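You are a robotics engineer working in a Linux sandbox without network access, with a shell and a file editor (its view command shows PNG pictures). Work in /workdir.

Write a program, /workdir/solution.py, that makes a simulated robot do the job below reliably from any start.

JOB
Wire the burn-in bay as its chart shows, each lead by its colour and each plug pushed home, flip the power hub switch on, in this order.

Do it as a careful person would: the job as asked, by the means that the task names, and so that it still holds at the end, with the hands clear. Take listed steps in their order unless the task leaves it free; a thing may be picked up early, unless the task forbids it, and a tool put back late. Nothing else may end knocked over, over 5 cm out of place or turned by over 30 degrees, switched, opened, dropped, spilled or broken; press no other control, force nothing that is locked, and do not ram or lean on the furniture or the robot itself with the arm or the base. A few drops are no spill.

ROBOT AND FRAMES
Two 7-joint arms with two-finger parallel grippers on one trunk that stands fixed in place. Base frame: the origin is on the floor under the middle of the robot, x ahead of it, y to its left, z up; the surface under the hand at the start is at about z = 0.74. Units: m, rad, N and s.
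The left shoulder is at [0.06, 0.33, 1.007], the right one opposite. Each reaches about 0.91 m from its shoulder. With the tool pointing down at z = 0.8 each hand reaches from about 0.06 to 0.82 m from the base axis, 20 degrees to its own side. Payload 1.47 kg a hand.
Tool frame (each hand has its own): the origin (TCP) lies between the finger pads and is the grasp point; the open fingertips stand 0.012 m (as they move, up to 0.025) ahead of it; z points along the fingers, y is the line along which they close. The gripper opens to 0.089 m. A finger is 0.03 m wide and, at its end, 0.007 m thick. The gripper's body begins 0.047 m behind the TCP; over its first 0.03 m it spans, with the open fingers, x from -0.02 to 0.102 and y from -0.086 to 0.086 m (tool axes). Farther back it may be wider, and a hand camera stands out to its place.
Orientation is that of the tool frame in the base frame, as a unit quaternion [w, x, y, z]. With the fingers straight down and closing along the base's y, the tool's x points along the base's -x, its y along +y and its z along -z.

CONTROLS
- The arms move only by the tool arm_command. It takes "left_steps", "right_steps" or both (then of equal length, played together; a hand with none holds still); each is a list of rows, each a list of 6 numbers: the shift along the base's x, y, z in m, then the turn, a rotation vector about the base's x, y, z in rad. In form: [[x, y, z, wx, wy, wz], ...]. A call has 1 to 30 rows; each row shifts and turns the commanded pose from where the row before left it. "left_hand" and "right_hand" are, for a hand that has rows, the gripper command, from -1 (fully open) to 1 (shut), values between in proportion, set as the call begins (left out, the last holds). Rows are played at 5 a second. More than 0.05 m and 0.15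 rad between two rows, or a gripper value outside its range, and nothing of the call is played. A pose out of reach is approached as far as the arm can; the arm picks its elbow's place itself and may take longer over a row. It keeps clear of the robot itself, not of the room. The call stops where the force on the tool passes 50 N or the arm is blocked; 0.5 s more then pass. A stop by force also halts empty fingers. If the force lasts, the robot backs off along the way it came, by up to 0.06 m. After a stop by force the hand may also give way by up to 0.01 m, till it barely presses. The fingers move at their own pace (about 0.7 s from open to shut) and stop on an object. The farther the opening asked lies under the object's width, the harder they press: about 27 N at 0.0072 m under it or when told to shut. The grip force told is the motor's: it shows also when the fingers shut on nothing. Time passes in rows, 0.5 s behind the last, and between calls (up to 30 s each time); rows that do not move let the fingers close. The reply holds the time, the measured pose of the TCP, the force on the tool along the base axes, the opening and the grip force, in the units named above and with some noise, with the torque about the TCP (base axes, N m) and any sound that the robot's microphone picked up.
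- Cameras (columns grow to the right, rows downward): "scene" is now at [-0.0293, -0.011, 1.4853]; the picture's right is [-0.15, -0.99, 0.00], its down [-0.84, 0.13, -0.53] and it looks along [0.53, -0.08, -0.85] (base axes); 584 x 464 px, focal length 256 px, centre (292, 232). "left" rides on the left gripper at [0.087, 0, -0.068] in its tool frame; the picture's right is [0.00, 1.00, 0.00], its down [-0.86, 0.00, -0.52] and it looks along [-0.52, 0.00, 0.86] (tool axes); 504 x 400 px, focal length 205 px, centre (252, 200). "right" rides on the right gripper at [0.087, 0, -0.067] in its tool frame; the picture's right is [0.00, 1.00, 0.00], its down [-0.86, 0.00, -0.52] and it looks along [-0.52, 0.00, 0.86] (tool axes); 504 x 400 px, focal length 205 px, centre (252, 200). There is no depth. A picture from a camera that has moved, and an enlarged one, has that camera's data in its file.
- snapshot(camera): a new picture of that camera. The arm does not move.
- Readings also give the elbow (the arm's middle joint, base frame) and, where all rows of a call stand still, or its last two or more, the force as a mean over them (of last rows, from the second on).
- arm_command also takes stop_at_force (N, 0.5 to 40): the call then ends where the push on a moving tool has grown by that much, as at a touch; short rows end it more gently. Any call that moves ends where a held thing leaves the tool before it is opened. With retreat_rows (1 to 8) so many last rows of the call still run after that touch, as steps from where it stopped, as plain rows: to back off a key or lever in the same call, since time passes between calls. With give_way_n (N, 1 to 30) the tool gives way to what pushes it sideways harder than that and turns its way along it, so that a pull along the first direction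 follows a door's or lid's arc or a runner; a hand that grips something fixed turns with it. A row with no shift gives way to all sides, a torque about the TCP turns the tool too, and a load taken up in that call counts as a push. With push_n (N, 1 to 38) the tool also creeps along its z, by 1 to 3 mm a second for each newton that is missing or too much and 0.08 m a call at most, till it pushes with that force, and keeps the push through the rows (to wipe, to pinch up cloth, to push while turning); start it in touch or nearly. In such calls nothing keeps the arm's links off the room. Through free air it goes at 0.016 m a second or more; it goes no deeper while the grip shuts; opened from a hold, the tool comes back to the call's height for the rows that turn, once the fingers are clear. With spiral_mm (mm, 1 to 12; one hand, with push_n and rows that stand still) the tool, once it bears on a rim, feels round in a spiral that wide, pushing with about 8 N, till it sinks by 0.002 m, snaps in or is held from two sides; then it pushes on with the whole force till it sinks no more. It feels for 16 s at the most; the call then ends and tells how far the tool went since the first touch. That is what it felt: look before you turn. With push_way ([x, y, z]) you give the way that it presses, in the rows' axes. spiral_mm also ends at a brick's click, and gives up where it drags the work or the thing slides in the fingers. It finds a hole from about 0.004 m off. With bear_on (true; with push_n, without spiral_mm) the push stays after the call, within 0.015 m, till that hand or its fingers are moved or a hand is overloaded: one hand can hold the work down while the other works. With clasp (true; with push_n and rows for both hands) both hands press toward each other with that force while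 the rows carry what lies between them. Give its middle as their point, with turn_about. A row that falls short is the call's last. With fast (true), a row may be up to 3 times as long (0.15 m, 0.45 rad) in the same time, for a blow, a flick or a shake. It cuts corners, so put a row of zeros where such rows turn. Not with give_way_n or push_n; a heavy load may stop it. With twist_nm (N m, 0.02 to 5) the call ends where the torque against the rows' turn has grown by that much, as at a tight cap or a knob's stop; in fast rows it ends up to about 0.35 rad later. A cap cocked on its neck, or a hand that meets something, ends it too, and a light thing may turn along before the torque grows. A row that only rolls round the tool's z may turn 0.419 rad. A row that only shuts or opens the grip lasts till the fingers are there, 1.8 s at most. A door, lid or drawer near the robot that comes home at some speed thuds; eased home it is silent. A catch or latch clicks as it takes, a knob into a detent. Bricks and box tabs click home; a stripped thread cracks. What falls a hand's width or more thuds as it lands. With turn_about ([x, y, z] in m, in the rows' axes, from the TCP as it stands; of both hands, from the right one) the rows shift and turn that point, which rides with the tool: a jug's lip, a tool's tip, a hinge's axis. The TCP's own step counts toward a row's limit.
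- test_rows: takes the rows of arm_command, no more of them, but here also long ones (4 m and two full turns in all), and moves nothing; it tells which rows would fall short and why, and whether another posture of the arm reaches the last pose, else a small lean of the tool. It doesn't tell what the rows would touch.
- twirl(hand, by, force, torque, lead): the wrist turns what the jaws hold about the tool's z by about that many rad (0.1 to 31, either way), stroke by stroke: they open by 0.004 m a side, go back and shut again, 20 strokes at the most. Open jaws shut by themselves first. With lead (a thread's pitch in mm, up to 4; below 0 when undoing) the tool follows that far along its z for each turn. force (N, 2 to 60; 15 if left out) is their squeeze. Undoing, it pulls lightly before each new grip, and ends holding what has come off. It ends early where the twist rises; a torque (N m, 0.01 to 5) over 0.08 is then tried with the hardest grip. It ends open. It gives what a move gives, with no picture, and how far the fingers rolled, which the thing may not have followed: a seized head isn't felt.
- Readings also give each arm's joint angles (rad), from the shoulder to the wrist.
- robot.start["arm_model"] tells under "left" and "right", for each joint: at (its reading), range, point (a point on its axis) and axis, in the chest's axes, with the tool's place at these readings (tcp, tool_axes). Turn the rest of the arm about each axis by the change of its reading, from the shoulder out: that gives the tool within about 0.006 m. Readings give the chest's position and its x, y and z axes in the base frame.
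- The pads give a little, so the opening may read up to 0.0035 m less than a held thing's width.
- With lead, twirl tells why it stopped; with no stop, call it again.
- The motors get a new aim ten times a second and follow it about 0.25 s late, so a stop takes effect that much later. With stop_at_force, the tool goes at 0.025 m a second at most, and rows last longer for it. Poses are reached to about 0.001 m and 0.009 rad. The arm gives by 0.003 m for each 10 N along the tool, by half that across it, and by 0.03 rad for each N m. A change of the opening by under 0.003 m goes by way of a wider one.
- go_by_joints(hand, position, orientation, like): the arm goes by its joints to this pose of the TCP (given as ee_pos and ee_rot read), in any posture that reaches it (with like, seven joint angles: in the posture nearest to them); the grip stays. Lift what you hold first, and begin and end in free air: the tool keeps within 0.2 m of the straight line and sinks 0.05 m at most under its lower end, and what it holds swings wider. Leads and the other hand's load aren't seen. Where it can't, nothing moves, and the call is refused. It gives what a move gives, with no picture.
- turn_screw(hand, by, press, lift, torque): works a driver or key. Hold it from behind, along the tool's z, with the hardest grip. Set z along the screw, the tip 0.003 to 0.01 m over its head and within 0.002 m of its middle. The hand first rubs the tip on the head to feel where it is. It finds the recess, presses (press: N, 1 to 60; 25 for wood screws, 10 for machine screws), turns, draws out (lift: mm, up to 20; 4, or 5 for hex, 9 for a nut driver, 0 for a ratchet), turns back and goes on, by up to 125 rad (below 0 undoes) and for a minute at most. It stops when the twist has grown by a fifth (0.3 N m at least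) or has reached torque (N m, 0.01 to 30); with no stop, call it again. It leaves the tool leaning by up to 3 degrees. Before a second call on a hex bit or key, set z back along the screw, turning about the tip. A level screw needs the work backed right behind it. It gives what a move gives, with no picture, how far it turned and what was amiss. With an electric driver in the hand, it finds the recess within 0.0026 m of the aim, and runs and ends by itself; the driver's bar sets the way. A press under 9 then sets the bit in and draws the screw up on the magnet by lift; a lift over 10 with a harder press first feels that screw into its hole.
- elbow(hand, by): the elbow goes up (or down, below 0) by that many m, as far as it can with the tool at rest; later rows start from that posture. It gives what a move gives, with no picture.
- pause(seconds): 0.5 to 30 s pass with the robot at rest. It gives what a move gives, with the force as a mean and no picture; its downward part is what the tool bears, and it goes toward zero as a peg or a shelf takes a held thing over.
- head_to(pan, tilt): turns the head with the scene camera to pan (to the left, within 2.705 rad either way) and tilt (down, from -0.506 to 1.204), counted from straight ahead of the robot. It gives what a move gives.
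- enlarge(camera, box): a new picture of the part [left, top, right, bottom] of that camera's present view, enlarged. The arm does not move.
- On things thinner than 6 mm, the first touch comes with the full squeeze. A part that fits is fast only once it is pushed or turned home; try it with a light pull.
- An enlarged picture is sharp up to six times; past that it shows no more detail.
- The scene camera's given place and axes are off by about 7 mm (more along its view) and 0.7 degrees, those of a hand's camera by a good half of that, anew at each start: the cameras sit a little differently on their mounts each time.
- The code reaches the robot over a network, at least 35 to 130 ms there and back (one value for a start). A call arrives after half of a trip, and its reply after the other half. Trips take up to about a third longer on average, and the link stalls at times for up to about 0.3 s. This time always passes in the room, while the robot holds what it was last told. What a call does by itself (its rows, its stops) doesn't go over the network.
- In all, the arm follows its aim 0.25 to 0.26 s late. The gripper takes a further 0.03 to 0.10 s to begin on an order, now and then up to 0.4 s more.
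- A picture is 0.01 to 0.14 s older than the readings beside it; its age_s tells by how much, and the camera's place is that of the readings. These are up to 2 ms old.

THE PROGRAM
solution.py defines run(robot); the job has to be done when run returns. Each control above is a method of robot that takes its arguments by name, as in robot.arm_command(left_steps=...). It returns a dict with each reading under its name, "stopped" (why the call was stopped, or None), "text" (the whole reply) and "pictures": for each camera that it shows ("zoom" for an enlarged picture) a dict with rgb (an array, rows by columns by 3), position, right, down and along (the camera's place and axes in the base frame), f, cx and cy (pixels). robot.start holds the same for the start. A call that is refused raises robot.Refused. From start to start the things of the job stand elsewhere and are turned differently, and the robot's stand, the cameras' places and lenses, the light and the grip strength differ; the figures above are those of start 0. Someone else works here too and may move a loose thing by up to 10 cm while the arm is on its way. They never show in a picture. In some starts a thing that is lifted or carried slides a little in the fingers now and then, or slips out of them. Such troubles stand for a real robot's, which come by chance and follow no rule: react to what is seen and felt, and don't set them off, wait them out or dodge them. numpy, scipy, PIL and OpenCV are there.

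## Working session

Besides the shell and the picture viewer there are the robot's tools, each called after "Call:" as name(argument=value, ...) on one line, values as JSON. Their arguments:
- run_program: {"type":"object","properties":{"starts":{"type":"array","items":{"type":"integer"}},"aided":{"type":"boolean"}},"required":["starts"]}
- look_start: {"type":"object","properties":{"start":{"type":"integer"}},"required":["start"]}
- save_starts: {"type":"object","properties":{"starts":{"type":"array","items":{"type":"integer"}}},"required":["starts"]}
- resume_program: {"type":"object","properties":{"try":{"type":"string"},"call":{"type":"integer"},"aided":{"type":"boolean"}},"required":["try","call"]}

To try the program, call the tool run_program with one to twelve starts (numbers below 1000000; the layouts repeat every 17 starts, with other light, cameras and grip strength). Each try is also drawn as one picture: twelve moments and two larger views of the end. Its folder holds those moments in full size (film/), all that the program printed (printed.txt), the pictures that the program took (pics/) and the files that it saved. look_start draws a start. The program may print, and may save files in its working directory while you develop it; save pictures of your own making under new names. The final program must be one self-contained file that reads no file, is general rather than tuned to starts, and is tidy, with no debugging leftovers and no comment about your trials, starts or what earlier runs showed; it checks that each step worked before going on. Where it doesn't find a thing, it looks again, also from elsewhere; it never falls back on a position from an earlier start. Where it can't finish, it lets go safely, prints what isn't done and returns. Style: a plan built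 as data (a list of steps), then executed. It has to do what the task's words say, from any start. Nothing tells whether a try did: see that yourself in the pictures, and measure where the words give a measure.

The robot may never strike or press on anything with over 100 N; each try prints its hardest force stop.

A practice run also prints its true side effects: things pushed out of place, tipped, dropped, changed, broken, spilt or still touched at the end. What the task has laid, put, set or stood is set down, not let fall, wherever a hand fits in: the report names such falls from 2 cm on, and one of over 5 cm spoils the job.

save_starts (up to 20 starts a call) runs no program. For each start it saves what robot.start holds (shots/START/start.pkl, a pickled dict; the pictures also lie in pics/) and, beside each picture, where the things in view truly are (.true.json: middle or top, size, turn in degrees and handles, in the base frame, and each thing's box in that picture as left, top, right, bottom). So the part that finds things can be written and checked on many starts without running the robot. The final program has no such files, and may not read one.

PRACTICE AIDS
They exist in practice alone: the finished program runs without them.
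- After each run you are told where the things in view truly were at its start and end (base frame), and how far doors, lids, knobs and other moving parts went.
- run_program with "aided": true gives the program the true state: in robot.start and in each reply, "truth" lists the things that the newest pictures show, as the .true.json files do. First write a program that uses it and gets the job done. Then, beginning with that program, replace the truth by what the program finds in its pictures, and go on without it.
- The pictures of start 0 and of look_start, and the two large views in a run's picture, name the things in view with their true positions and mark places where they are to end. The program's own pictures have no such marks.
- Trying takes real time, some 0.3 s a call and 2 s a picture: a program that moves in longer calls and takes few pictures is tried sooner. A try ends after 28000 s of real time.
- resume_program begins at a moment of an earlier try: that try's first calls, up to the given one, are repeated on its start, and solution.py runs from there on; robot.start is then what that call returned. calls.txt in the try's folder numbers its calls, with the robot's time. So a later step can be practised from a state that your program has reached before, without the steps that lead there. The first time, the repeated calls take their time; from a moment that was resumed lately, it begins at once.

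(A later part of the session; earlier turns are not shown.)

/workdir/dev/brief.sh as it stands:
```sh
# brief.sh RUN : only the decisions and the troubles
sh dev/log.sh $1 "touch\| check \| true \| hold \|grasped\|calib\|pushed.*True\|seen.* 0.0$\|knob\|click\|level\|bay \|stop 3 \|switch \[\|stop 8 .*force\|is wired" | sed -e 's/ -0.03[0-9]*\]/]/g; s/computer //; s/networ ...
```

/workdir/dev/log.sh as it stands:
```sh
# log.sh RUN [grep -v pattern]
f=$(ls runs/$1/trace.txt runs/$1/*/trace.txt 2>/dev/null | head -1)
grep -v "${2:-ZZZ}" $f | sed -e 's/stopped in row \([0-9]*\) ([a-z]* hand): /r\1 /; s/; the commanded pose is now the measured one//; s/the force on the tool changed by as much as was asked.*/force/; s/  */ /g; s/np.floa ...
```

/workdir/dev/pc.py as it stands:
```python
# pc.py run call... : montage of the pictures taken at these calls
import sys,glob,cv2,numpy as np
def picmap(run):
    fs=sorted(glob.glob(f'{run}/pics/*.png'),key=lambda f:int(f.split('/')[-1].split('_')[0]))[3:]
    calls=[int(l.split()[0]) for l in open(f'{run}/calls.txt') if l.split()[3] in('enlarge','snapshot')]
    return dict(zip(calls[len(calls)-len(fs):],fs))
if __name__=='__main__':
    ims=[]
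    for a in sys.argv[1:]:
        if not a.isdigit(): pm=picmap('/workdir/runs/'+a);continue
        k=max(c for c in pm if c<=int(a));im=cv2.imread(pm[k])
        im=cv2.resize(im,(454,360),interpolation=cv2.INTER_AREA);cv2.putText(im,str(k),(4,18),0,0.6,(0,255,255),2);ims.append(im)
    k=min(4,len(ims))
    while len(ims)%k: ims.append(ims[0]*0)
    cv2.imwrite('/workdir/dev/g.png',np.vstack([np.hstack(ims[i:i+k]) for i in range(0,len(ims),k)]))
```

Call:
run_program(starts=[18,19,20,21,24,25,26,27,28,29,30,32], aided=true)

```text
start 18: the program ran to its end; ended at 741 s after 373 calls; force stops 0; side effects: none; picture: runs/021_start18/film.png
truly, at the start (base frame, m): purple usb lead middle [0.462, 0.147, 0.742]; purple plug middle [0.461, 0.051, 0.744], turned -168.0 degrees; purple plug middle [0.5, 0.059, 0.744], turned -168.0 degrees; yellow network lead middle [0.372, -0.002, 0.743]; yellow plug middle [0.353, -0.119, 0.746], turned -179.0 degrees; yellow plug middle [0.393, -0.118, 0.746], turned -179.0 degrees; green network lead middle [0.44, -0.333, 0.743]; green plug middle [0.442, -0.186, 0.746], turned -6.0 degrees; green plug middle [0.48, -0.191, 0.746], turned -8.0 degrees; red power lead middle [0.351, 0.092, 0.744]; red plug middle [0.295, -0.035, 0.746], turned 165.0 degrees; red plug middle [0.336, -0.039, 0.747], turned 162.0 degrees; orange power lead middle [0.396, -0.331, 0.744]; orange plug middle [0.358, -0.216, 0.746], turned 10.0 degrees; orange plug middle [0.391, -0.222, 0.746], turned 15.0 degrees; power hub switch middle [0.647, -0.172, 0.813], slid to 0.0 (shut 0.0, open 0.016)
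truly, at the end (base frame, m): purple usb lead middle [0.488, 0.181, 0.765]; purple plug middle [0.58, 0.151, 0.779], turned -90.0 degrees; purple plug middle [0.58, 0.212, 0.778], turned -90.0 degrees; yellow network lead middle [0.469, 0.069, 0.76]; yellow plug middle [0.583, 0.022, 0.778], turned -90.0 degrees; yellow plug middle [0.583, 0.114, 0.778], turned -90.0 degrees; green network lead middle [0.486, -0.222, 0.758]; green plug middle [0.582, -0.05, 0.778], turned -90.0 degrees; green plug middle [0.582, -0.314, 0.778], turned -90.0 degrees; red power lead middle [0.457, -0.033, 0.758]; red plug middle [0.581, -0.142, 0.778], turned -90.0 degrees; red plug middle [0.581, 0.077, 0.778], turned -90.0 degrees; orange power lead middle [0.476, -0.272, 0.772]; orange plug middle [0.581, -0.218, 0.778], turned -91.0 degrees; orange plug middle [0.581, -0.351, 0.778], turned 90.0 degrees; power hub switch middle [0.647, -0.188, 0.813], slid to 0.016 (shut 0.0, open 0.016)
truly, parts that move: power hub switch slides from 0 (shut) to 16 (open) mm: 0 at the start, 0 to 16 on the way, 16 at the end
The bay is wired and the power hub is on.

start 19: the program ran to its end; ended at 887 s after 452 calls; force stops 0; side effects: none; picture: runs/021_start19/film.png
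truly, at the start (base frame, m): purple usb lead middle [0.476, 0.026, 0.742]; purple plug middle [0.448, -0.066, 0.744], turned 175.0 degrees; purple plug middle [0.487, -0.069, 0.744], turned 175.0 degrees; yellow network lead middle [0.332, 0.056, 0.744]; yellow plug middle [0.347, -0.06, 0.746], turned -163.0 degrees; yellow plug middle [0.386, -0.049, 0.746], turned -163.0 degrees; green network lead middle [0.402, -0.369, 0.743]; green plug middle [0.435, -0.225, 0.746], turned -21.0 degrees; green plug middle [0.473, -0.24, 0.746], turned -21.0 degrees; red power lead middle [0.295, 0.11, 0.743]; red plug middle [0.258, -0.021, 0.746], turned 173.0 degrees; red plug middle [0.29, -0.024, 0.746], turned 173.0 degrees; orange power lead middle [0.306, -0.307, 0.743]; orange plug middle [0.26, -0.2, 0.746], turned 13.0 degrees; orange plug middle [0.299, -0.191, 0.746], turned 13.0 degrees; power hub switch middle [0.597, -0.222, 0.813], slid to 0.0 (shut 0.0, open 0.016)
truly, at the end (base frame, m): purple usb lead middle [0.438, 0.132, 0.764]; purple plug middle [0.53, 0.101, 0.778], turned -90.0 degrees; purple plug middle [0.53, 0.162, 0.778], turned -90.0 degrees; yellow network lead middle [0.424, -0.007, 0.761]; yellow plug middle [0.532, -0.028, 0.778], turned -90.0 degrees; yellow plug middle [0.533, 0.064, 0.778], turned -90.0 degrees; green network lead middle [0.427, -0.235, 0.757]; green plug middle [0.532, -0.364, 0.778], turned -90.0 degrees; green plug middle [0.532, -0.1, 0.778], turned -90.0 degrees; red power lead middle [0.428, -0.078, 0.763]; red plug middle [0.531, 0.027, 0.778], turned -90.0 degrees; red plug middle [0.53, -0.192, 0.779], turned -91.0 degrees; orange power lead middle [0.42, -0.335, 0.761]; orange plug middle [0.53, -0.268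, 0.779], turned -90.0 degrees; orange plug middle [0.531, -0.401, 0.778], turned -90.0 degrees; power hub switch middle [0.597, -0.238, 0.813], slid to 0.016 (shut 0.0, open 0.016)
truly, parts that move: power hub switch slides from 0 (shut) to 16 (open) mm: 0 at the start, 0 to 16 on the way, 16 at the end
The bay is wired and the power hub is on.

start 20: the program ran to its end; ended at 762 s after 385 calls; force stops 0; side effects: none; picture: runs/021_start20/film.png
truly, at the start (base frame, m): purple usb lead middle [0.463, 0.024, 0.742]; purple plug middle [0.46, -0.072, 0.744], turned -170.0 degrees; purple plug middle [0.499, -0.065, 0.744], turned -170.0 degrees; yellow network lead middle [0.348, 0.09, 0.745]; yellow plug middle [0.356, -0.028, 0.746], turned -160.0 degrees; yellow plug middle [0.426, -0.008, 0.746], turned -151.0 degrees; green network lead middle [0.414, -0.397, 0.742]; green plug middle [0.44, -0.261, 0.746], turned -2.0 degrees; green plug middle [0.48, -0.263, 0.746], turned -2.0 degrees; red power lead middle [0.338, 0.077, 0.744]; red plug middle [0.241, -0.02, 0.746], turned 145.0 degrees; red plug middle [0.279, -0.046, 0.746], turned 148.0 degrees; orange power lead middle [0.274, -0.31, 0.743]; orange plug middle [0.304, -0.197, 0.746], turned -25.0 degrees; orange plug middle [0.34, -0.214, 0.746], turned -25.0 degrees; power hub switch middle [0.597, -0.172, 0.813], slid to 0.0 (shut 0.0, open 0.016)
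truly, at the end (base frame, m): purple usb lead middle [0.438, 0.182, 0.763]; purple plug middle [0.53, 0.151, 0.779], turned -90.0 degrees; purple plug middle [0.531, 0.212, 0.778], turned -90.0 degrees; yellow network lead middle [0.425, 0.041, 0.761]; yellow plug middle [0.532, 0.022, 0.778], turned -90.0 degrees; yellow plug middle [0.533, 0.114, 0.778], turned -90.0 degrees; green network lead middle [0.402, -0.175, 0.756]; green plug middle [0.532, -0.05, 0.778], turned -89.0 degrees; green plug middle [0.532, -0.314, 0.778], turned -90.0 degrees; red power lead middle [0.427, -0.028, 0.764]; red plug middle [0.531, 0.077, 0.778], turned -90.0 degrees; red plug middle [0.531, -0.142, 0.778], turned -90.0 degrees; orange power lead middle [0.423, -0.279, 0.759]; orange plug middle [0.53, -0.218, 0.779], turned -94.0 degrees; orange plug middle [0.531, -0.351, 0.778], turned -90.0 degrees; power hub switch middle [0.597, -0.188, 0.813], slid to 0.016 (shut 0.0, open 0.016)
truly, parts that move: power hub switch slides from 0 (shut) to 16 (open) mm: 0 at the start, 0 to 16 on the way, 16 at the end
The bay is wired and the power hub is on.

start 21: the program ran to its end; ended at 905 s after 463 calls; force stops 0; side effects: none; picture: runs/021_start21/film.png
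truly, at the start (base frame, m): purple usb lead middle [0.513, 0.146, 0.743]; purple plug middle [0.471, 0.066, 0.744], turned 153.0 degrees; purple plug middle [0.507, 0.048, 0.744], turned 153.0 degrees; yellow network lead middle [0.397, 0.099, 0.743]; yellow plug middle [0.35, -0.009, 0.746], turned 167.0 degrees; yellow plug middle [0.389, -0.018, 0.746], turned 167.0 degrees; green network lead middle [0.409, -0.234, 0.743]; green plug middle [0.421, -0.1, 0.746], turned 12.0 degrees; green plug middle [0.46, -0.092, 0.746], turned 12.0 degrees; red power lead middle [0.237, 0.072, 0.743]; red plug middle [0.242, -0.063, 0.746], turned -170.0 degrees; red plug middle [0.281, -0.056, 0.746], turned -170.0 degrees; orange power lead middle [0.406, -0.328, 0.743]; orange plug middle [0.402, -0.212, 0.746], turned -8.0 degrees; orange plug middle [0.442, -0.218, 0.746], turned -8.0 degrees; power hub switch middle [0.597, -0.172, 0.813], slid to 0.0 (shut 0.0, open 0.016)
truly, at the end (base frame, m): purple usb lead middle [0.442, 0.165, 0.761]; purple plug middle [0.531, 0.151, 0.778], turned -90.0 degrees; purple plug middle [0.53, 0.212, 0.778], turned -90.0 degrees; yellow network lead middle [0.419, 0.07, 0.76]; yellow plug middle [0.533, 0.022, 0.778], turned -90.0 degrees; yellow plug middle [0.532, 0.114, 0.778], turned -90.0 degrees; green network lead middle [0.406, -0.165, 0.756]; green plug middle [0.533, -0.05, 0.778], turned -90.0 degrees; green plug middle [0.532, -0.314, 0.778], turned -90.0 degrees; red power lead middle [0.407, -0.031, 0.759]; red plug middle [0.531, -0.142, 0.779], turned -90.0 degrees; red plug middle [0.531, 0.077, 0.778], turned -90.0 degrees; orange power lead middle [0.421, -0.285, 0.761]; orange plug middle [0.531, -0.218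, 0.779], turned -90.0 degrees; orange plug middle [0.531, -0.351, 0.779], turned -90.0 degrees; power hub switch middle [0.597, -0.188, 0.813], slid to 0.016 (shut 0.0, open 0.016)
truly, parts that move: power hub switch slides from 0 (shut) to 16 (open) mm: 0 at the start, 0 to 16 on the way, 16 at the end
The bay is wired and the power hub is on.

start 24: the program ran to its end; ended at 979 s after 485 calls; force stops 0; side effects: none; picture: runs/021_start24/film.png
truly, at the start (base frame, m): purple usb lead middle [0.489, -0.002, 0.743]; purple plug middle [0.487, -0.082, 0.744], turned 168.0 degrees; purple plug middle [0.527, -0.091, 0.744], turned 168.0 degrees; yellow network lead middle [0.439, 0.066, 0.743]; yellow plug middle [0.41, -0.048, 0.746], turned 175.0 degrees; yellow plug middle [0.45, -0.051, 0.746], turned 175.0 degrees; green network lead middle [0.425, -0.313, 0.743]; green plug middle [0.494, -0.182, 0.746], turned -35.0 degrees; green plug middle [0.526, -0.206, 0.746], turned -35.0 degrees; red power lead middle [0.307, 0.096, 0.743]; red plug middle [0.254, -0.029, 0.746], turned 165.0 degrees; red plug middle [0.293, -0.039, 0.746], turned 165.0 degrees; orange power lead middle [0.262, -0.296, 0.743]; orange plug middle [0.296, -0.186, 0.746], turned -27.0 degrees; orange plug middle [0.332, -0.204, 0.746], turned -27.0 degrees; power hub switch middle [0.597, -0.172, 0.813], slid to 0.0 (shut 0.0, open 0.016)
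truly, at the end (base frame, m): purple usb lead middle [0.455, 0.182, 0.762]; purple plug middle [0.53, 0.212, 0.778], turned -90.0 degrees; purple plug middle [0.531, 0.151, 0.778], turned -90.0 degrees; yellow network lead middle [0.431, 0.103, 0.76]; yellow plug middle [0.532, 0.022, 0.778], turned -90.0 degrees; yellow plug middle [0.532, 0.114, 0.778], turned -90.0 degrees; green network lead middle [0.403, -0.182, 0.757]; green plug middle [0.532, -0.314, 0.778], turned 90.0 degrees; green plug middle [0.532, -0.05, 0.778], turned 90.0 degrees; red power lead middle [0.406, -0.032, 0.76]; red plug middle [0.531, -0.142, 0.779], turned -90.0 degrees; red plug middle [0.531, 0.077, 0.778], turned -90.0 degrees; orange power lead middle [0.431, -0.283, 0.763]; orange plug middle [0.531, -0.351, 0.778], turned -90.0 degrees; orange plug middle [0.53, -0.218, 0.779], turned -90.0 degrees; power hub switch middle [0.597, -0.188, 0.813], slid to 0.016 (shut 0.0, open 0.016)
truly, parts that move: power hub switch slides from 0 (shut) to 16 (open) mm: 0 at the start, 0 to 16 on the way, 16 at the end
The bay is wired and the power hub is on.

start 25: the program ran to its end; ended at 1327 s after 691 calls; force stops 0; side effects: none; picture: runs/021_start25/film.png
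truly, at the start (base frame, m): purple usb lead middle [0.582, 0.124, 0.742]; purple plug middle [0.521, 0.049, 0.744], turned 153.0 degrees; purple plug middle [0.556, 0.031, 0.744], turned 153.0 degrees; yellow network lead middle [0.505, 0.021, 0.743]; yellow plug middle [0.549, -0.054, 0.746], turned 178.0 degrees; yellow plug middle [0.589, -0.056, 0.746], turned 178.0 degrees; green network lead middle [0.605, -0.302, 0.742]; green plug middle [0.571, -0.168, 0.746], turned 23.0 degrees; green plug middle [0.608, -0.153, 0.746], turned 23.0 degrees; red power lead middle [0.374, 0.113, 0.743]; red plug middle [0.345, -0.02, 0.746], turned 176.0 degrees; red plug middle [0.385, -0.023, 0.746], turned 176.0 degrees; orange power lead middle [0.418, -0.224, 0.743]; orange plug middle [0.36, -0.123, 0.746], turned 20.0 degrees; orange plug middle [0.397, -0.109, 0.746], turned 20.0 degrees; power hub switch middle [0.697, -0.172, 0.813], slid to 0.0 (shut 0.0, open 0.016)
truly, at the end (base frame, m): purple usb lead middle [0.552, 0.211, 0.762]; purple plug middle [0.63, 0.151, 0.779], turned -90.0 degrees; purple plug middle [0.63, 0.212, 0.778], turned -90.0 degrees; yellow network lead middle [0.533, 0.029, 0.76]; yellow plug middle [0.632, 0.022, 0.778], turned -90.0 degrees; yellow plug middle [0.632, 0.114, 0.778], turned -90.0 degrees; green network lead middle [0.534, -0.2, 0.767]; green plug middle [0.632, -0.05, 0.778], turned 90.0 degrees; green plug middle [0.632, -0.314, 0.778], turned -89.0 degrees; red power lead middle [0.509, -0.03, 0.755]; red plug middle [0.63, -0.142, 0.777], turned -90.0 degrees; red plug middle [0.631, 0.077, 0.778], turned -90.0 degrees; orange power lead middle [0.532, -0.264, 0.774]; orange plug middle [0.63, -0.351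, 0.778], turned -91.0 degrees; orange plug middle [0.63, -0.218, 0.779], turned 93.0 degrees; power hub switch middle [0.697, -0.188, 0.813], slid to 0.016 (shut 0.0, open 0.016)
truly, parts that move: power hub switch slides from 0 (shut) to 16 (open) mm: 0 at the start, 0 to 16 on the way, 16 at the end
The bay is wired and the power hub is on.

start 26: the program ran to its end; ended at 805 s after 393 calls; force stops 0; side effects: none; picture: runs/021_start26/film.png
truly, at the start (base frame, m): purple usb lead middle [0.529, 0.117, 0.742]; purple plug middle [0.542, 0.021, 0.744], turned -160.0 degrees; purple plug middle [0.58, 0.035, 0.744], turned -160.0 degrees; yellow network lead middle [0.387, 0.002, 0.743]; yellow plug middle [0.377, -0.116, 0.746], turned -175.0 degrees; yellow plug middle [0.417, -0.113, 0.746], turned -175.0 degrees; green network lead middle [0.562, -0.213, 0.743]; green plug middle [0.575, -0.066, 0.746], turned -13.0 degrees; green plug middle [0.614, -0.075, 0.746], turned -13.0 degrees; red power lead middle [0.347, 0.13, 0.743]; red plug middle [0.33, -0.004, 0.746], turned -179.0 degrees; red plug middle [0.37, -0.004, 0.746], turned -179.0 degrees; orange power lead middle [0.408, -0.316, 0.743]; orange plug middle [0.348, -0.216, 0.746], turned 21.0 degrees; orange plug middle [0.386, -0.202, 0.746], turned 21.0 degrees; power hub switch middle [0.697, -0.222, 0.813], slid to 0.0 (shut 0.0, open 0.016)
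truly, at the end (base frame, m): purple usb lead middle [0.538, 0.132, 0.763]; purple plug middle [0.63, 0.101, 0.778], turned -90.0 degrees; purple plug middle [0.631, 0.162, 0.778], turned -90.0 degrees; yellow network lead middle [0.519, 0.02, 0.76]; yellow plug middle [0.632, -0.028, 0.778], turned -90.0 degrees; yellow plug middle [0.633, 0.064, 0.778], turned -90.0 degrees; green network lead middle [0.527, -0.234, 0.758]; green plug middle [0.632, -0.364, 0.778], turned -90.0 degrees; green plug middle [0.632, -0.1, 0.778], turned -90.0 degrees; red power lead middle [0.525, -0.091, 0.762]; red plug middle [0.63, 0.027, 0.778], turned -90.0 degrees; red plug middle [0.631, -0.192, 0.779], turned -90.0 degrees; orange power lead middle [0.521, -0.336, 0.76]; orange plug middle [0.631, -0.268, 0.778], turned -90.0 degrees; orange plug middle [0.631, -0.401, 0.778], turned -90.0 degrees; power hub switch middle [0.697, -0.238, 0.813], slid to 0.016 (shut 0.0, open 0.016)
truly, parts that move: power hub switch slides from 0 (shut) to 16 (open) mm: 0 at the start, 0 to 16 on the way, 16 at the end
The bay is wired and the power hub is on.

start 27: the program ran to its end; ended at 912 s after 473 calls; force stops 0; side effects: none; picture: runs/021_start27/film.png
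truly, at the start (base frame, m): purple usb lead middle [0.497, 0.091, 0.742]; purple plug middle [0.477, -0.003, 0.744], turned -180.0 degrees; purple plug middle [0.517, -0.003, 0.744], turned 180.0 degrees; yellow network lead middle [0.301, 0.183, 0.744]; yellow plug middle [0.342, 0.069, 0.746], turned -148.0 degrees; yellow plug middle [0.377, 0.095, 0.746], turned -151.0 degrees; green network lead middle [0.384, -0.257, 0.743]; green plug middle [0.411, -0.112, 0.746], turned -18.0 degrees; green plug middle [0.449, -0.125, 0.746], turned -18.0 degrees; red power lead middle [0.332, 0.179, 0.743]; red plug middle [0.243, 0.083, 0.746], turned 148.0 degrees; red plug middle [0.277, 0.049, 0.746], turned 150.0 degrees; orange power lead middle [0.281, -0.347, 0.743]; orange plug middle [0.286, -0.231, 0.746], turned -12.0 degrees; orange plug middle [0.325, -0.239, 0.746], turned -12.0 degrees; power hub switch middle [0.597, -0.172, 0.813], slid to 0.0 (shut 0.0, open 0.016)
truly, at the end (base frame, m): purple usb lead middle [0.446, 0.185, 0.763]; purple plug middle [0.53, 0.212, 0.778], turned -89.0 degrees; purple plug middle [0.53, 0.151, 0.778], turned -90.0 degrees; yellow network lead middle [0.419, 0.07, 0.76]; yellow plug middle [0.532, 0.022, 0.778], turned -90.0 degrees; yellow plug middle [0.532, 0.114, 0.778], turned -90.0 degrees; green network lead middle [0.402, -0.185, 0.756]; green plug middle [0.532, -0.05, 0.778], turned -90.0 degrees; green plug middle [0.532, -0.314, 0.778], turned -90.0 degrees; red power lead middle [0.515, -0.126, 0.777]; red plug middle [0.53, -0.142, 0.779], turned -91.0 degrees; red plug middle [0.529, -0.155, 0.746], turned 152.0 degrees; orange power lead middle [0.42, -0.286, 0.761]; orange plug middle [0.531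, -0.218, 0.778], turned -90.0 degrees; orange plug middle [0.53, -0.351, 0.779], turned -90.0 degrees; power hub switch middle [0.597, -0.172, 0.813], slid to 0.0 (shut 0.0, open 0.016)
truly, parts that move: power hub switch slides from 0 (shut) to 16 (open) mm: 0 at the start, 0 to 0 on the way, 0 at the end
Stopped: not every plug is home (red). Not done: check that every plug is home; switch the power hub on.

start 28: the program ran to its end; ended at 678 s after 350 calls; force stops 0; side effects: none; picture: runs/021_start28/film.png
truly, at the start (base frame, m): purple usb lead middle [0.462, 0.062, 0.742]; purple plug middle [0.46, -0.036, 0.744], turned -162.0 degrees; purple plug middle [0.498, -0.024, 0.744], turned -163.0 degrees; yellow network lead middle [0.415, 0.153, 0.743]; yellow plug middle [0.38, 0.041, 0.746], turned 172.0 degrees; yellow plug middle [0.419, 0.035, 0.746], turned 172.0 degrees; green network lead middle [0.518, -0.372, 0.743]; green plug middle [0.476, -0.23, 0.746], turned 9.0 degrees; green plug middle [0.516, -0.224, 0.746], turned 9.0 degrees; red power lead middle [0.287, 0.139, 0.743]; red plug middle [0.299, 0.004, 0.746], turned -166.0 degrees; red plug middle [0.338, 0.013, 0.746], turned -167.0 degrees; orange power lead middle [0.322, -0.241, 0.743]; orange plug middle [0.33, -0.125, 0.746], turned -14.0 degrees; orange plug middle [0.368, -0.135, 0.746], turned -14.0 degrees; power hub switch middle [0.647, -0.172, 0.813], slid to 0.0 (shut 0.0, open 0.016)
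truly, at the end (base frame, m): purple usb lead middle [0.489, 0.191, 0.763]; purple plug middle [0.58, 0.151, 0.778], turned -90.0 degrees; purple plug middle [0.58, 0.212, 0.778], turned -90.0 degrees; yellow network lead middle [0.469, 0.069, 0.76]; yellow plug middle [0.582, 0.022, 0.778], turned -90.0 degrees; yellow plug middle [0.582, 0.114, 0.778], turned -90.0 degrees; green network lead middle [0.452, -0.185, 0.756]; green plug middle [0.582, -0.05, 0.778], turned -90.0 degrees; green plug middle [0.582, -0.314, 0.778], turned -90.0 degrees; red power lead middle [0.457, -0.031, 0.76]; red plug middle [0.581, -0.142, 0.778], turned -90.0 degrees; red plug middle [0.581, 0.077, 0.778], turned -90.0 degrees; orange power lead middle [0.47, -0.286, 0.761]; orange plug middle [0.581, -0.218, 0.778], turned -90.0 degrees; orange plug middle [0.581, -0.351, 0.778], turned -90.0 degrees; power hub switch middle [0.647, -0.188, 0.813], slid to 0.016 (shut 0.0, open 0.016)
truly, parts that move: power hub switch slides from 0 (shut) to 16 (open) mm: 0 at the start, 0 to 16 on the way, 16 at the end
The bay is wired and the power hub is on.

start 29: the program ran to its end; ended at 759 s after 384 calls; force stops 0; side effects: none; picture: runs/021_start29/film.png
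truly, at the start (base frame, m): purple usb lead middle [0.532, 0.099, 0.742]; purple plug middle [0.468, 0.027, 0.745], turned 150.0 degrees; purple plug middle [0.503, 0.007, 0.744], turned 150.0 degrees; yellow network lead middle [0.426, 0.037, 0.743]; yellow plug middle [0.449, -0.063, 0.746], turned 177.0 degrees; yellow plug middle [0.489, -0.065, 0.746], turned 177.0 degrees; green network lead middle [0.557, -0.367, 0.742]; green plug middle [0.538, -0.231, 0.746], turned 19.0 degrees; green plug middle [0.576, -0.218, 0.746], turned 19.0 degrees; red power lead middle [0.275, 0.161, 0.742]; red plug middle [0.295, 0.027, 0.746], turned -163.0 degrees; red plug middle [0.333, 0.038, 0.746], turned -163.0 degrees; orange power lead middle [0.378, -0.167, 0.743]; orange plug middle [0.296, -0.085, 0.746], turned 35.0 degrees; orange plug middle [0.329, -0.062, 0.746], turned 35.0 degrees; power hub switch middle [0.647, -0.172, 0.813], slid to 0.0 (shut 0.0, open 0.016)
truly, at the end (base frame, m): purple usb lead middle [0.503, 0.212, 0.762]; purple plug middle [0.58, 0.151, 0.779], turned -90.0 degrees; purple plug middle [0.58, 0.212, 0.779], turned -90.0 degrees; yellow network lead middle [0.477, 0.039, 0.76]; yellow plug middle [0.583, 0.022, 0.778], turned -90.0 degrees; yellow plug middle [0.582, 0.114, 0.778], turned -90.0 degrees; green network lead middle [0.453, -0.177, 0.756]; green plug middle [0.582, -0.05, 0.778], turned -90.0 degrees; green plug middle [0.582, -0.314, 0.778], turned -90.0 degrees; red power lead middle [0.457, -0.033, 0.759]; red plug middle [0.581, -0.142, 0.778], turned -91.0 degrees; red plug middle [0.581, 0.077, 0.778], turned -90.0 degrees; orange power lead middle [0.48, -0.296, 0.763]; orange plug middle [0.58, -0.351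, 0.779], turned -90.0 degrees; orange plug middle [0.58, -0.218, 0.779], turned 92.0 degrees; power hub switch middle [0.647, -0.188, 0.813], slid to 0.016 (shut 0.0, open 0.016)
truly, parts that move: power hub switch slides from 0 (shut) to 16 (open) mm: 0 at the start, 0 to 16 on the way, 16 at the end
The bay is wired and the power hub is on.

start 30: the program ran to its end; ended at 711 s after 358 calls; force stops 0; side effects: none; picture: runs/021_start30/film.png
truly, at the start (base frame, m): purple usb lead middle [0.503, 0.127, 0.742]; purple plug middle [0.528, 0.034, 0.744], turned -153.0 degrees; purple plug middle [0.564, 0.052, 0.744], turned -153.0 degrees; yellow network lead middle [0.518, 0.004, 0.743]; yellow plug middle [0.553, -0.044, 0.746], turned 153.0 degrees; yellow plug middle [0.589, -0.062, 0.746], turned 153.0 degrees; green network lead middle [0.499, -0.286, 0.743]; green plug middle [0.531, -0.142, 0.746], turned -20.0 degrees; green plug middle [0.569, -0.156, 0.746], turned -20.0 degrees; red power lead middle [0.303, 0.167, 0.736]; red plug middle [0.332, 0.034, 0.746], turned -157.0 degrees; red plug middle [0.369, 0.05, 0.746], turned -157.0 degrees; orange power lead middle [0.331, -0.168, 0.743]; orange plug middle [0.341, -0.052, 0.746], turned -15.0 degrees; orange plug middle [0.38, -0.062, 0.746], turned -15.0 degrees; power hub switch middle [0.697, -0.172, 0.813], slid to 0.0 (shut 0.0, open 0.016)
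truly, at the end (base frame, m): purple usb lead middle [0.538, 0.182, 0.765]; purple plug middle [0.63, 0.151, 0.779], turned -90.0 degrees; purple plug middle [0.63, 0.212, 0.778], turned -90.0 degrees; yellow network lead middle [0.593, 0.0, 0.761]; yellow plug middle [0.632, 0.022, 0.778], turned -90.0 degrees; yellow plug middle [0.632, 0.114, 0.778], turned -90.0 degrees; green network lead middle [0.502, -0.183, 0.756]; green plug middle [0.632, -0.05, 0.778], turned -90.0 degrees; green plug middle [0.632, -0.314, 0.778], turned -90.0 degrees; red power lead middle [0.507, -0.031, 0.76]; red plug middle [0.631, -0.142, 0.779], turned -90.0 degrees; red plug middle [0.631, 0.077, 0.778], turned -90.0 degrees; orange power lead middle [0.52, -0.286, 0.761]; orange plug middle [0.631, -0.218, 0.779], turned -89.0 degrees; orange plug middle [0.63, -0.351, 0.779], turned -90.0 degrees; power hub switch middle [0.697, -0.188, 0.813], slid to 0.016 (shut 0.0, open 0.016)
truly, parts that move: power hub switch slides from 0 (shut) to 16 (open) mm: 0 at the start, 0 to 16 on the way, 16 at the end
The bay is wired and the power hub is on.

start 32: the program ran to its end; ended at 876 s after 445 calls; force stops 0; side effects: none; picture: runs/021_start32/film.png
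truly, at the start (base frame, m): purple usb lead middle [0.517, 0.179, 0.742]; purple plug middle [0.472, 0.103, 0.744], turned 146.0 degrees; purple plug middle [0.505, 0.08, 0.744], turned 146.0 degrees; yellow network lead middle [0.433, 0.089, 0.743]; yellow plug middle [0.385, -0.009, 0.746], turned 147.0 degrees; yellow plug middle [0.418, -0.031, 0.746], turned 147.0 degrees; green network lead middle [0.504, -0.369, 0.743]; green plug middle [0.491, -0.244, 0.746], turned 33.0 degrees; green plug middle [0.524, -0.223, 0.746], turned 33.0 degrees; red power lead middle [0.278, 0.19, 0.743]; red plug middle [0.254, 0.056, 0.746], turned 178.0 degrees; red plug middle [0.294, 0.055, 0.746], turned 178.0 degrees; orange power lead middle [0.296, -0.192, 0.743]; orange plug middle [0.256, -0.083, 0.746], turned 10.0 degrees; orange plug middle [0.296, -0.076, 0.746], turned 10.0 degrees; power hub switch middle [0.597, -0.172, 0.813], slid to 0.0 (shut 0.0, open 0.016)
truly, at the end (base frame, m): purple usb lead middle [0.439, 0.171, 0.763]; purple plug middle [0.53, 0.151, 0.778], turned -90.0 degrees; purple plug middle [0.53, 0.212, 0.778], turned -90.0 degrees; yellow network lead middle [0.422, 0.048, 0.76]; yellow plug middle [0.533, 0.022, 0.778], turned -90.0 degrees; yellow plug middle [0.533, 0.114, 0.778], turned -90.0 degrees; green network lead middle [0.446, -0.227, 0.765]; green plug middle [0.532, -0.314, 0.777], turned 90.0 degrees; green plug middle [0.532, -0.05, 0.778], turned 90.0 degrees; red power lead middle [0.407, -0.032, 0.758]; red plug middle [0.531, -0.142, 0.778], turned -90.0 degrees; red plug middle [0.531, 0.077, 0.778], turned -90.0 degrees; orange power lead middle [0.431, -0.287, 0.77]; orange plug middle [0.53, -0.351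, 0.777], turned -89.0 degrees; orange plug middle [0.531, -0.218, 0.778], turned 89.0 degrees; power hub switch middle [0.597, -0.188, 0.813], slid to 0.016 (shut 0.0, open 0.016)
truly, parts that move: power hub switch slides from 0 (shut) to 16 (open) mm: 0 at the start, 0 to 16 on the way, 16 at the end
The bay is wired and the power hub is on.
```

```bash
cd /workdir; for s in 27 25; do echo "== $s"; sh dev/brief.sh 021_start$s | grep -v "spare\|pinch 0.00[23]\| home \[\|stop 16 " | cut -c1-150; done
```

```text
== 27
49 purple 2 [-0.068 0.164] -89.9 dock USB left 0
75 purple 5 [-0.091 0.306] -89.9 black USB left 0
101 yellow 4 [-0.16 0.265] -59.9 black NET left 0
127 yellow 2 [-0.212 0.217] -69.9 switch 1 left 0
153 green 2 [-0.089 0.067] 70.0 white NET right 0
181 green 1 [-0.134 0.041] 65.0 switch 3 right 0
207 red 3 [-0.31 0.214] -164.9 black 12 V left 0
210 tow 0.078 True [-0.232 0.241] 36.066 right [-0.2 0.29] 36.066
230 red 3 [-0.237 0.224] -154.9 black 12 V left 0
237 tow 0.09 True [-0.151 0.264] 27.922 left [-0.14 0.26] 50.422
257 red 2 [-0.207 0.274] 135.0 hub A right 0
273 pushed [0.143 -0.562 8.037] False
276 again [0.643 0.038 7.937] False
280 pushed [1.926 -1.957 -0.299] False
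283 again [2.126 -2.157 -0.999] False
285 red lead: the plug did not snap in
292 red 2 [-0.275 0.198] 155.0 hub A right 0
292 red lead: the cable offers no hold
293 red 2 [-0.275 0.198] 155.0 hub A right 0
293 red lead: the cable offers no hold
294 red 2 [-0.275 0.198] 155.0 hub A right 0
320 red 3 [-0.018 0.025] 70.0 black 12 V left 0
320 red lead: the cable offers no hold
321 red 3 [-0.018 0.025] 70.0 black 12 V left 1
321 red lead: the cable offers no hold
322 red 3 [-0.052 0.012] 135.0 black 12 V right 0
325 red lead: no plug lies where one seemed to
328 red 3 [-0.018 0.025] 70.0 black 12 V left 2
328 red lead: the cable offers no hold
329 red 3 [-0.018 0.025] 70.0 black 12 V left 3
329 red lead: the cable offers no hold
330 red 3 [-0.029 0.123] 95.0 black 12 V left 0
330 red lead: the cable offers no hold
331 orange 4 [-0.222 -0.064] 45.0 white 12 V right 0
358 orange 3 [-0.253 -0.024] 100.0 hub C right 0
395 red 3 [-0.018 0.025] 70.0 black 12 V left 0
395 red lead: the cable offers no hold
396 red 3 [-0.018 0.025] 70.0 black 12 V left 1
396 red lead: the cable offers no hold
397 red 3 [-0.052 0.012] 135.0 black 12 V right 0
400 red lead: no plug lies where one seemed to
403 red 3 [-0.018 0.025] 70.0 black 12 V left 2
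403 red lead: the cable offers no hold
404 red 3 [-0.018 0.025] 70.0 black 12 V left 3
404 red lead: the cable offers no hold
405 red 3 [-0.029 0.123] 95.0 black 12 V left 0
405 red lead: the cable offers no hold
406 red 3 [-0.018 0.025] 70.0 black 12 V left 4
406 red lead: the cable offers no hold
407 red 3 [-0.052 0.012] 135.0 black 12 V right 3
407 red lead: the cable offers no hold
408 red 3 [-0.029 0.123] 95.0 black 12 V left 1
408 red lead: the cable offers no hold
409 red 3 [-0.018 0.025] 70.0 black 12 V left 5
409 red lead: the cable offers no hold
410 red 2 [-0.029 0.123] 95.0 black 12 V left 2
410 red lead: the cable offers no hold
411 red 2 [-0.029 0.123] 95.0 black 12 V left 3
411 red lead: the cable offers no hold
421 red 3 [-0.018 0.025] 70.0 black 12 V left 0
421 red lead: the cable offers no hold
422 red 3 [-0.031 -0.014] -99.9 black 12 V left 0
422 red lead: the cable offers no hold
423 red 3 [-0.052 0.012] 135.0 black 12 V right 0
426 red lead: no plug lies where one seemed to
429 red 3 [-0.018 0.025] 70.0 black 12 V left 1
429 red lead: the cable offers no hold
430 red 3 [-0.031 -0.014] -99.9 black 12 V left 1
430 red lead: the cable offers no hold
431 red 3 [-0.031 -0.014] -99.9 black 12 V left 2
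431 red lead: the cable offers no hold
432 red 3 [-0.029 0.123] 95.0 black 12 V left 0
432 red lead: the cable offers no hold
433 red 3 [-0.031 -0.014] -99.9 black 12 V left 3
433 red lead: the cable offers no hold
434 red 3 [-0.018 0.025] 70.0 black 12 V left 2
434 red lead: the cable offers no hold
435 red 3 [-0.052 0.012] 135.0 black 12 V right 3
435 red lead: the cable offers no hold
436 red 3 [-0.031 -0.014] -99.9 black 12 V left 4
436 red lead: the cable offers no hold
437 red 3 [-0.018 0.025] 70.0 black 12 V left 3
437 red lead: the cable offers no hold
447 red 3 [-0.018 0.025] 70.0 black 12 V left 0
447 red lead: the cable offers no hold
448 red 3 [-0.018 0.025] 70.0 black 12 V left 1
448 red lead: the cable offers no hold
449 red 3 [-0.052 0.012] 135.0 black 12 V right 0
452 red lead: no plug lies where one seemed to
455 red 3 [-0.018 0.025] 70.0 black 12 V left 2
455 red lead: the cable offers no hold
456 red 3 [-0.031 -0.014] -99.9 black 12 V left 0
456 red lead: the cable offers no hold
457 red 3 [-0.031 -0.014] -99.9 black 12 V left 1
457 red lead: the cable offers no hold
458 red 3 [-0.018 0.025] 70.0 black 12 V left 3
458 red lead: the cable offers no hold
459 red 3 [-0.031 -0.014] -99.9 black 12 V left 2
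459 red lead: the cable offers no hold
460 red 3 [-0.029 0.123] 95.0 black 12 V left 0
460 red lead: the cable offers no hold
461 red 3 [-0.018 0.025] 70.0 black 12 V left 4
461 red lead: the cable offers no hold
462 red 3 [-0.052 0.012] 135.0 black 12 V right 3
462 red lead: the cable offers no hold
463 red 3 [-0.031 -0.014] -99.9 black 12 V left 3
463 red lead: the cable offers no hold
== 25
49 purple 3 [-0.093 0.199] -115.0 dock USB left 0
75 purple 3 [-0.115 0.31] -95.0 black USB left 0
101 yellow 8 [-0.06 0.113] -100.0 black NET left 0
127 yellow 7 [-0.124 0.14] -110.0 switch 1 left 0
153 green 3 [-0.075 0.022] 109.9 white NET right 0
153 tow 0.254 False [-0.021 -0.216] 58.8 right [-0.28 -0.25] 58.8994
172 green 3 [-0.096 -0.066] 44.9 white NET right 0
198 green 1 [-0.124 -0.078] 39.9 switch 3 right 0
211 green lead: the plug is not between the fingers
219 green 1 [-0.094 0.145] 59.9 switch 3 right 0
222 tow 0.054 True [-0.125 0.097] 48.997 right [-0.18 0.08] 48.997
242 green 1 [-0.146 0.126] 59.9 switch 3 right 0
255 green lead: the plug is not between the fingers
263 green 1 [-0.094 0.142] 54.9 switch 3 right 1
263 tow 0.07 True [-0.139 0.084] 42.087 right [-0.2 0.08] 42.087
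282 green 1 [-0.153 0.136] 64.9 switch 3 right 1
282 tow 0.054 True [-0.179 0.084] 54.4 right [-0.14 0.08] 54.4747
301 green 1 [-0.107 0.127] 59.9 switch 3 right 0
314 green lead: the plug is not between the fingers
322 green 1 [-0.091 0.144] 54.9 switch 3 right 2
325 tow 0.09 True [-0.152 0.075] 34.4 right [-0.16 0.05] 11.9475
345 green 1 [-0.061 0.099] 39.9 switch 3 right 0
358 green lead: the plug is not between the fingers
366 green 1 [-0.09 0.142] 54.9 switch 3 right 3
366 tow 0.106 True [-0.163 0.063] 31.5 right [-0.16 -0.01] 31.5827
385 green 1 [-0.085 0.068] 54.9 switch 3 right 0
398 green lead: the plug is not between the fingers
406 red 2 [-0.282 0.141] -85.0 black 12 V left 0
409 tow 0.094 True [-0.283 0.239] -100.2 left [-0.28 0.23] -77.7998
429 red 2 [-0.25 0.137] -70.0 black 12 V left 0
432 tow 0.086 True [-0.275 0.223] -79.0 left [-0.24 0.2] -79.0931
452 red 2 [-0.219 0.112] -75.0 black 12 V left 0
478 red 1 [-0.315 0.105] -100.0 hub A right 0
504 orange 3 [-0.296 0.052] 89.9 white 12 V right 0
531 orange 6 [-0.231 0.047] 99.9 hub C right 0
566 green 2 [-0.079 0.098] 109.9 switch 3 right 0
569 green lead: no plug lies where one seemed to
572 green 1 [-0.079 0.098] 109.9 switch 3 right 3
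572 tow 0.094 True [-0.054 0.003] 99.4 right [-0.08 0.05] 99.4747
591 green 3 [-0.168 0.057] -175.0 switch 3 right 0
599 stop 4 r1 force
606 green 3 [-0.167 0.057] -175.0 switch 3 right 1
606 tow 0.138 True [-0.071 0.011] 58.9 right [-0.12 0.02] 58.9267
625 green 1 [-0.192 0.078] 174.9 switch 3 right 0
```

```bash
cd /workdir && sh dev/log.sh 021_start27 spare | sed -n '/207 red/,/320 red/p' | grep -v "offers\|^29[23]" | cut -c1-170; python dev/pc.py 021_start27 207 230 257 270 292 297 307 320
```

```text
207 red 3 [-0.31 0.214 -0.032] -164.9 black computer 12 V left 0
210 true red plug [0.234 0.034 0.747] -165 86 in hand [19.136 -0.318 -111.805]
210 seen [0.235 0.035 0.746] -164.9299 None 0.0
210 tow 0.078 True [-0.232 0.241 -0.036] 36.066 right [-0.2 0.29 -0.036] 36.066
218 pinch 0.0036 [0.311 0.062 0.766] 0.0 -111.154
230 red 3 [-0.237 0.224 -0.032] -154.9 black computer 12 V left 0
233 true red plug [0.306 0.044 0.746] -157 90 in hand [20.47 -0.599 -115.748]
237 true red plug [0.287 0.047 0.746] -149 90 in hand [28.239 8.078 -114.829]
237 true red plug [0.306 0.044 0.746] -157 90 in hand [8.929 9.837 -114.839]
237 seen [0.296 0.057 0.746] 165.0841 None 0.0
237 tow 0.09 True [-0.151 0.264 -0.036] 27.922 left [-0.14 0.26 -0.036] 50.422
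245 pinch 0.0031 [0.393 0.084 0.766] 0.0 -82.5675
257 red 2 [-0.207 0.274 -0.032] 135.0 power hub A right 0
260 true red plug [0.334 0.081 0.748] -177 82 in hand [10.941 11.504 -113.529]
260 seen [0.337 0.094 0.746] 132.6743 [0.023 0.029 0. ] 0.0
264 grasped 0.012 [18.206 -0. -23.617]
270 true red plug [0.442 -0.13 0.78 ] 57 67 in hand [8.218 11.516 -23.23 ]
270 hold [-1.385 0.563 0.631] [0.42 14.348 0. ] 0.9991
272 touch [-4.957 -1.262 -0.163] [0.1801, -0.2397, 1.2636]
273 pushed [0.143 -0.562 8.037] False
276 again [0.643 0.038 7.937] False
279 touch [1.626 0.543 4.401] [0.1614, -0.2474, 1.276]
280 pushed [1.926 -1.957 -0.299] False
283 again [2.126 -2.157 -0.999] False
285 PRINT red lead: the plug did not snap in
294 red 2 [-0.275 0.198 -0.032] 155.0 power hub A right 0
297 true red plug [0.269 0.018 0.746] 153 90 in hand [17.507 0.378 -115.835]
297 seen [0.269 0.019 0.746] 153.1357 [0.023 0.026 0. ] 0.0
301 grasped 0.0119 [18.598 0. -19.569]
307 true red plug [0.454 -0.14 0.78 ] 0 90 in hand [18.963 0.385 -19.439]
307 hold [0.152 0.423 -0.141] [0.115 0.578 0. ] 0.9825
309 touch [-7.817 -0.151 -0.409] [0.1957, -0.2777, 1.2639]
310 pushed [0.683 -0.251 0.891] True
314 stop 16 r9 force
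314 home [-20.567 -0.792 19.601] [0.2 0.1 0.1] 0.0119 [-1.0, -0.8, -0.2]
320 red 3 [-0.018 0.025 -0.032] 70.0 black computer 12 V left 0
```

View /workdir/dev/g.png

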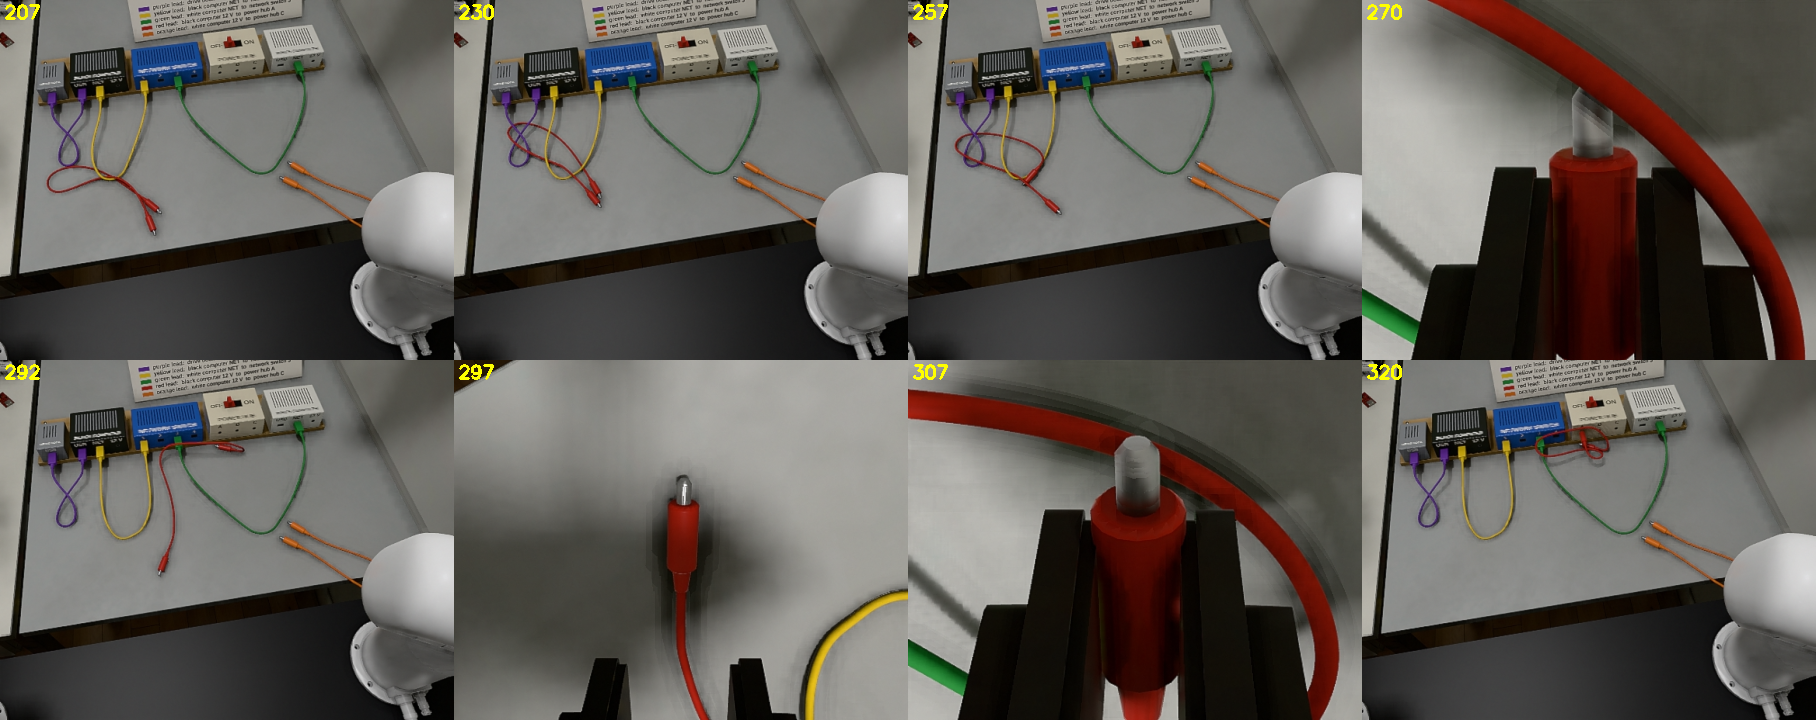

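```bash
cd /workdir && sh dev/log.sh 021_start25 spare | sed -n '/198 green/,/263 green/p' | cut -c1-170; python dev/pc.py 021_start25 198 201 211 219 255 314 358 398
```

```text
198 green 1 [-0.124 -0.078 -0.032] 39.9 network switch 3 right 0
201 true green plug [0.519 -0.258 0.746] 41 90 in hand [18.244 -0.579 -115.366]
201 seen [0.52 -0.258 0.746] 40.9663 [0.026 0.026 0. ] 0.0
205 grasped 0.0153 [19.013 0. -20.338]
211 true green plug [0.553 -0.049 0.778] 0 90 in hand [18.5 -0.116 -20.8 ]
211 hold [5.147 2.19 0.263] [-1.343 -12.009 0. ] 0.0
211 PRINT green lead: the plug is not between the fingers
219 green 1 [-0.094 0.145 -0.032] 59.9 network switch 3 right 0
222 true green plug [0.549 -0.036 0.746] 60 90 in hand [17.495 0.363 -112.752]
222 seen [0.549 -0.035 0.746] 60.7392 None 0.0
222 tow 0.054 True [-0.125 0.097 -0.036] 48.997 right [-0.18 0.08 -0.036] 48.997
230 pinch 0.003 [0.52 -0.083 0.765] 0.0 -74.9112
242 green 1 [-0.146 0.126 -0.032] 59.9 network switch 3 right 0
245 true green plug [0.497 -0.055 0.746] 63 90 in hand [16.182 2.073 -114.507]
245 seen [0.497 -0.055 0.746] 63.4222 [0.026 0.026 0. ] 0.0
249 grasped 0.015 [18.444 0. -20.782]
255 true green plug [0.553 -0.05 0.779] 0 90 in hand [17.7 0.2 -20.4]
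255 hold [-0.71 -0.849 3.144] [-2.066 -35.526 0. ] 0.0
255 PRINT green lead: the plug is not between the fingers
263 green 1 [-0.094 0.142 -0.032] 54.9 network switch 3 right 1
```

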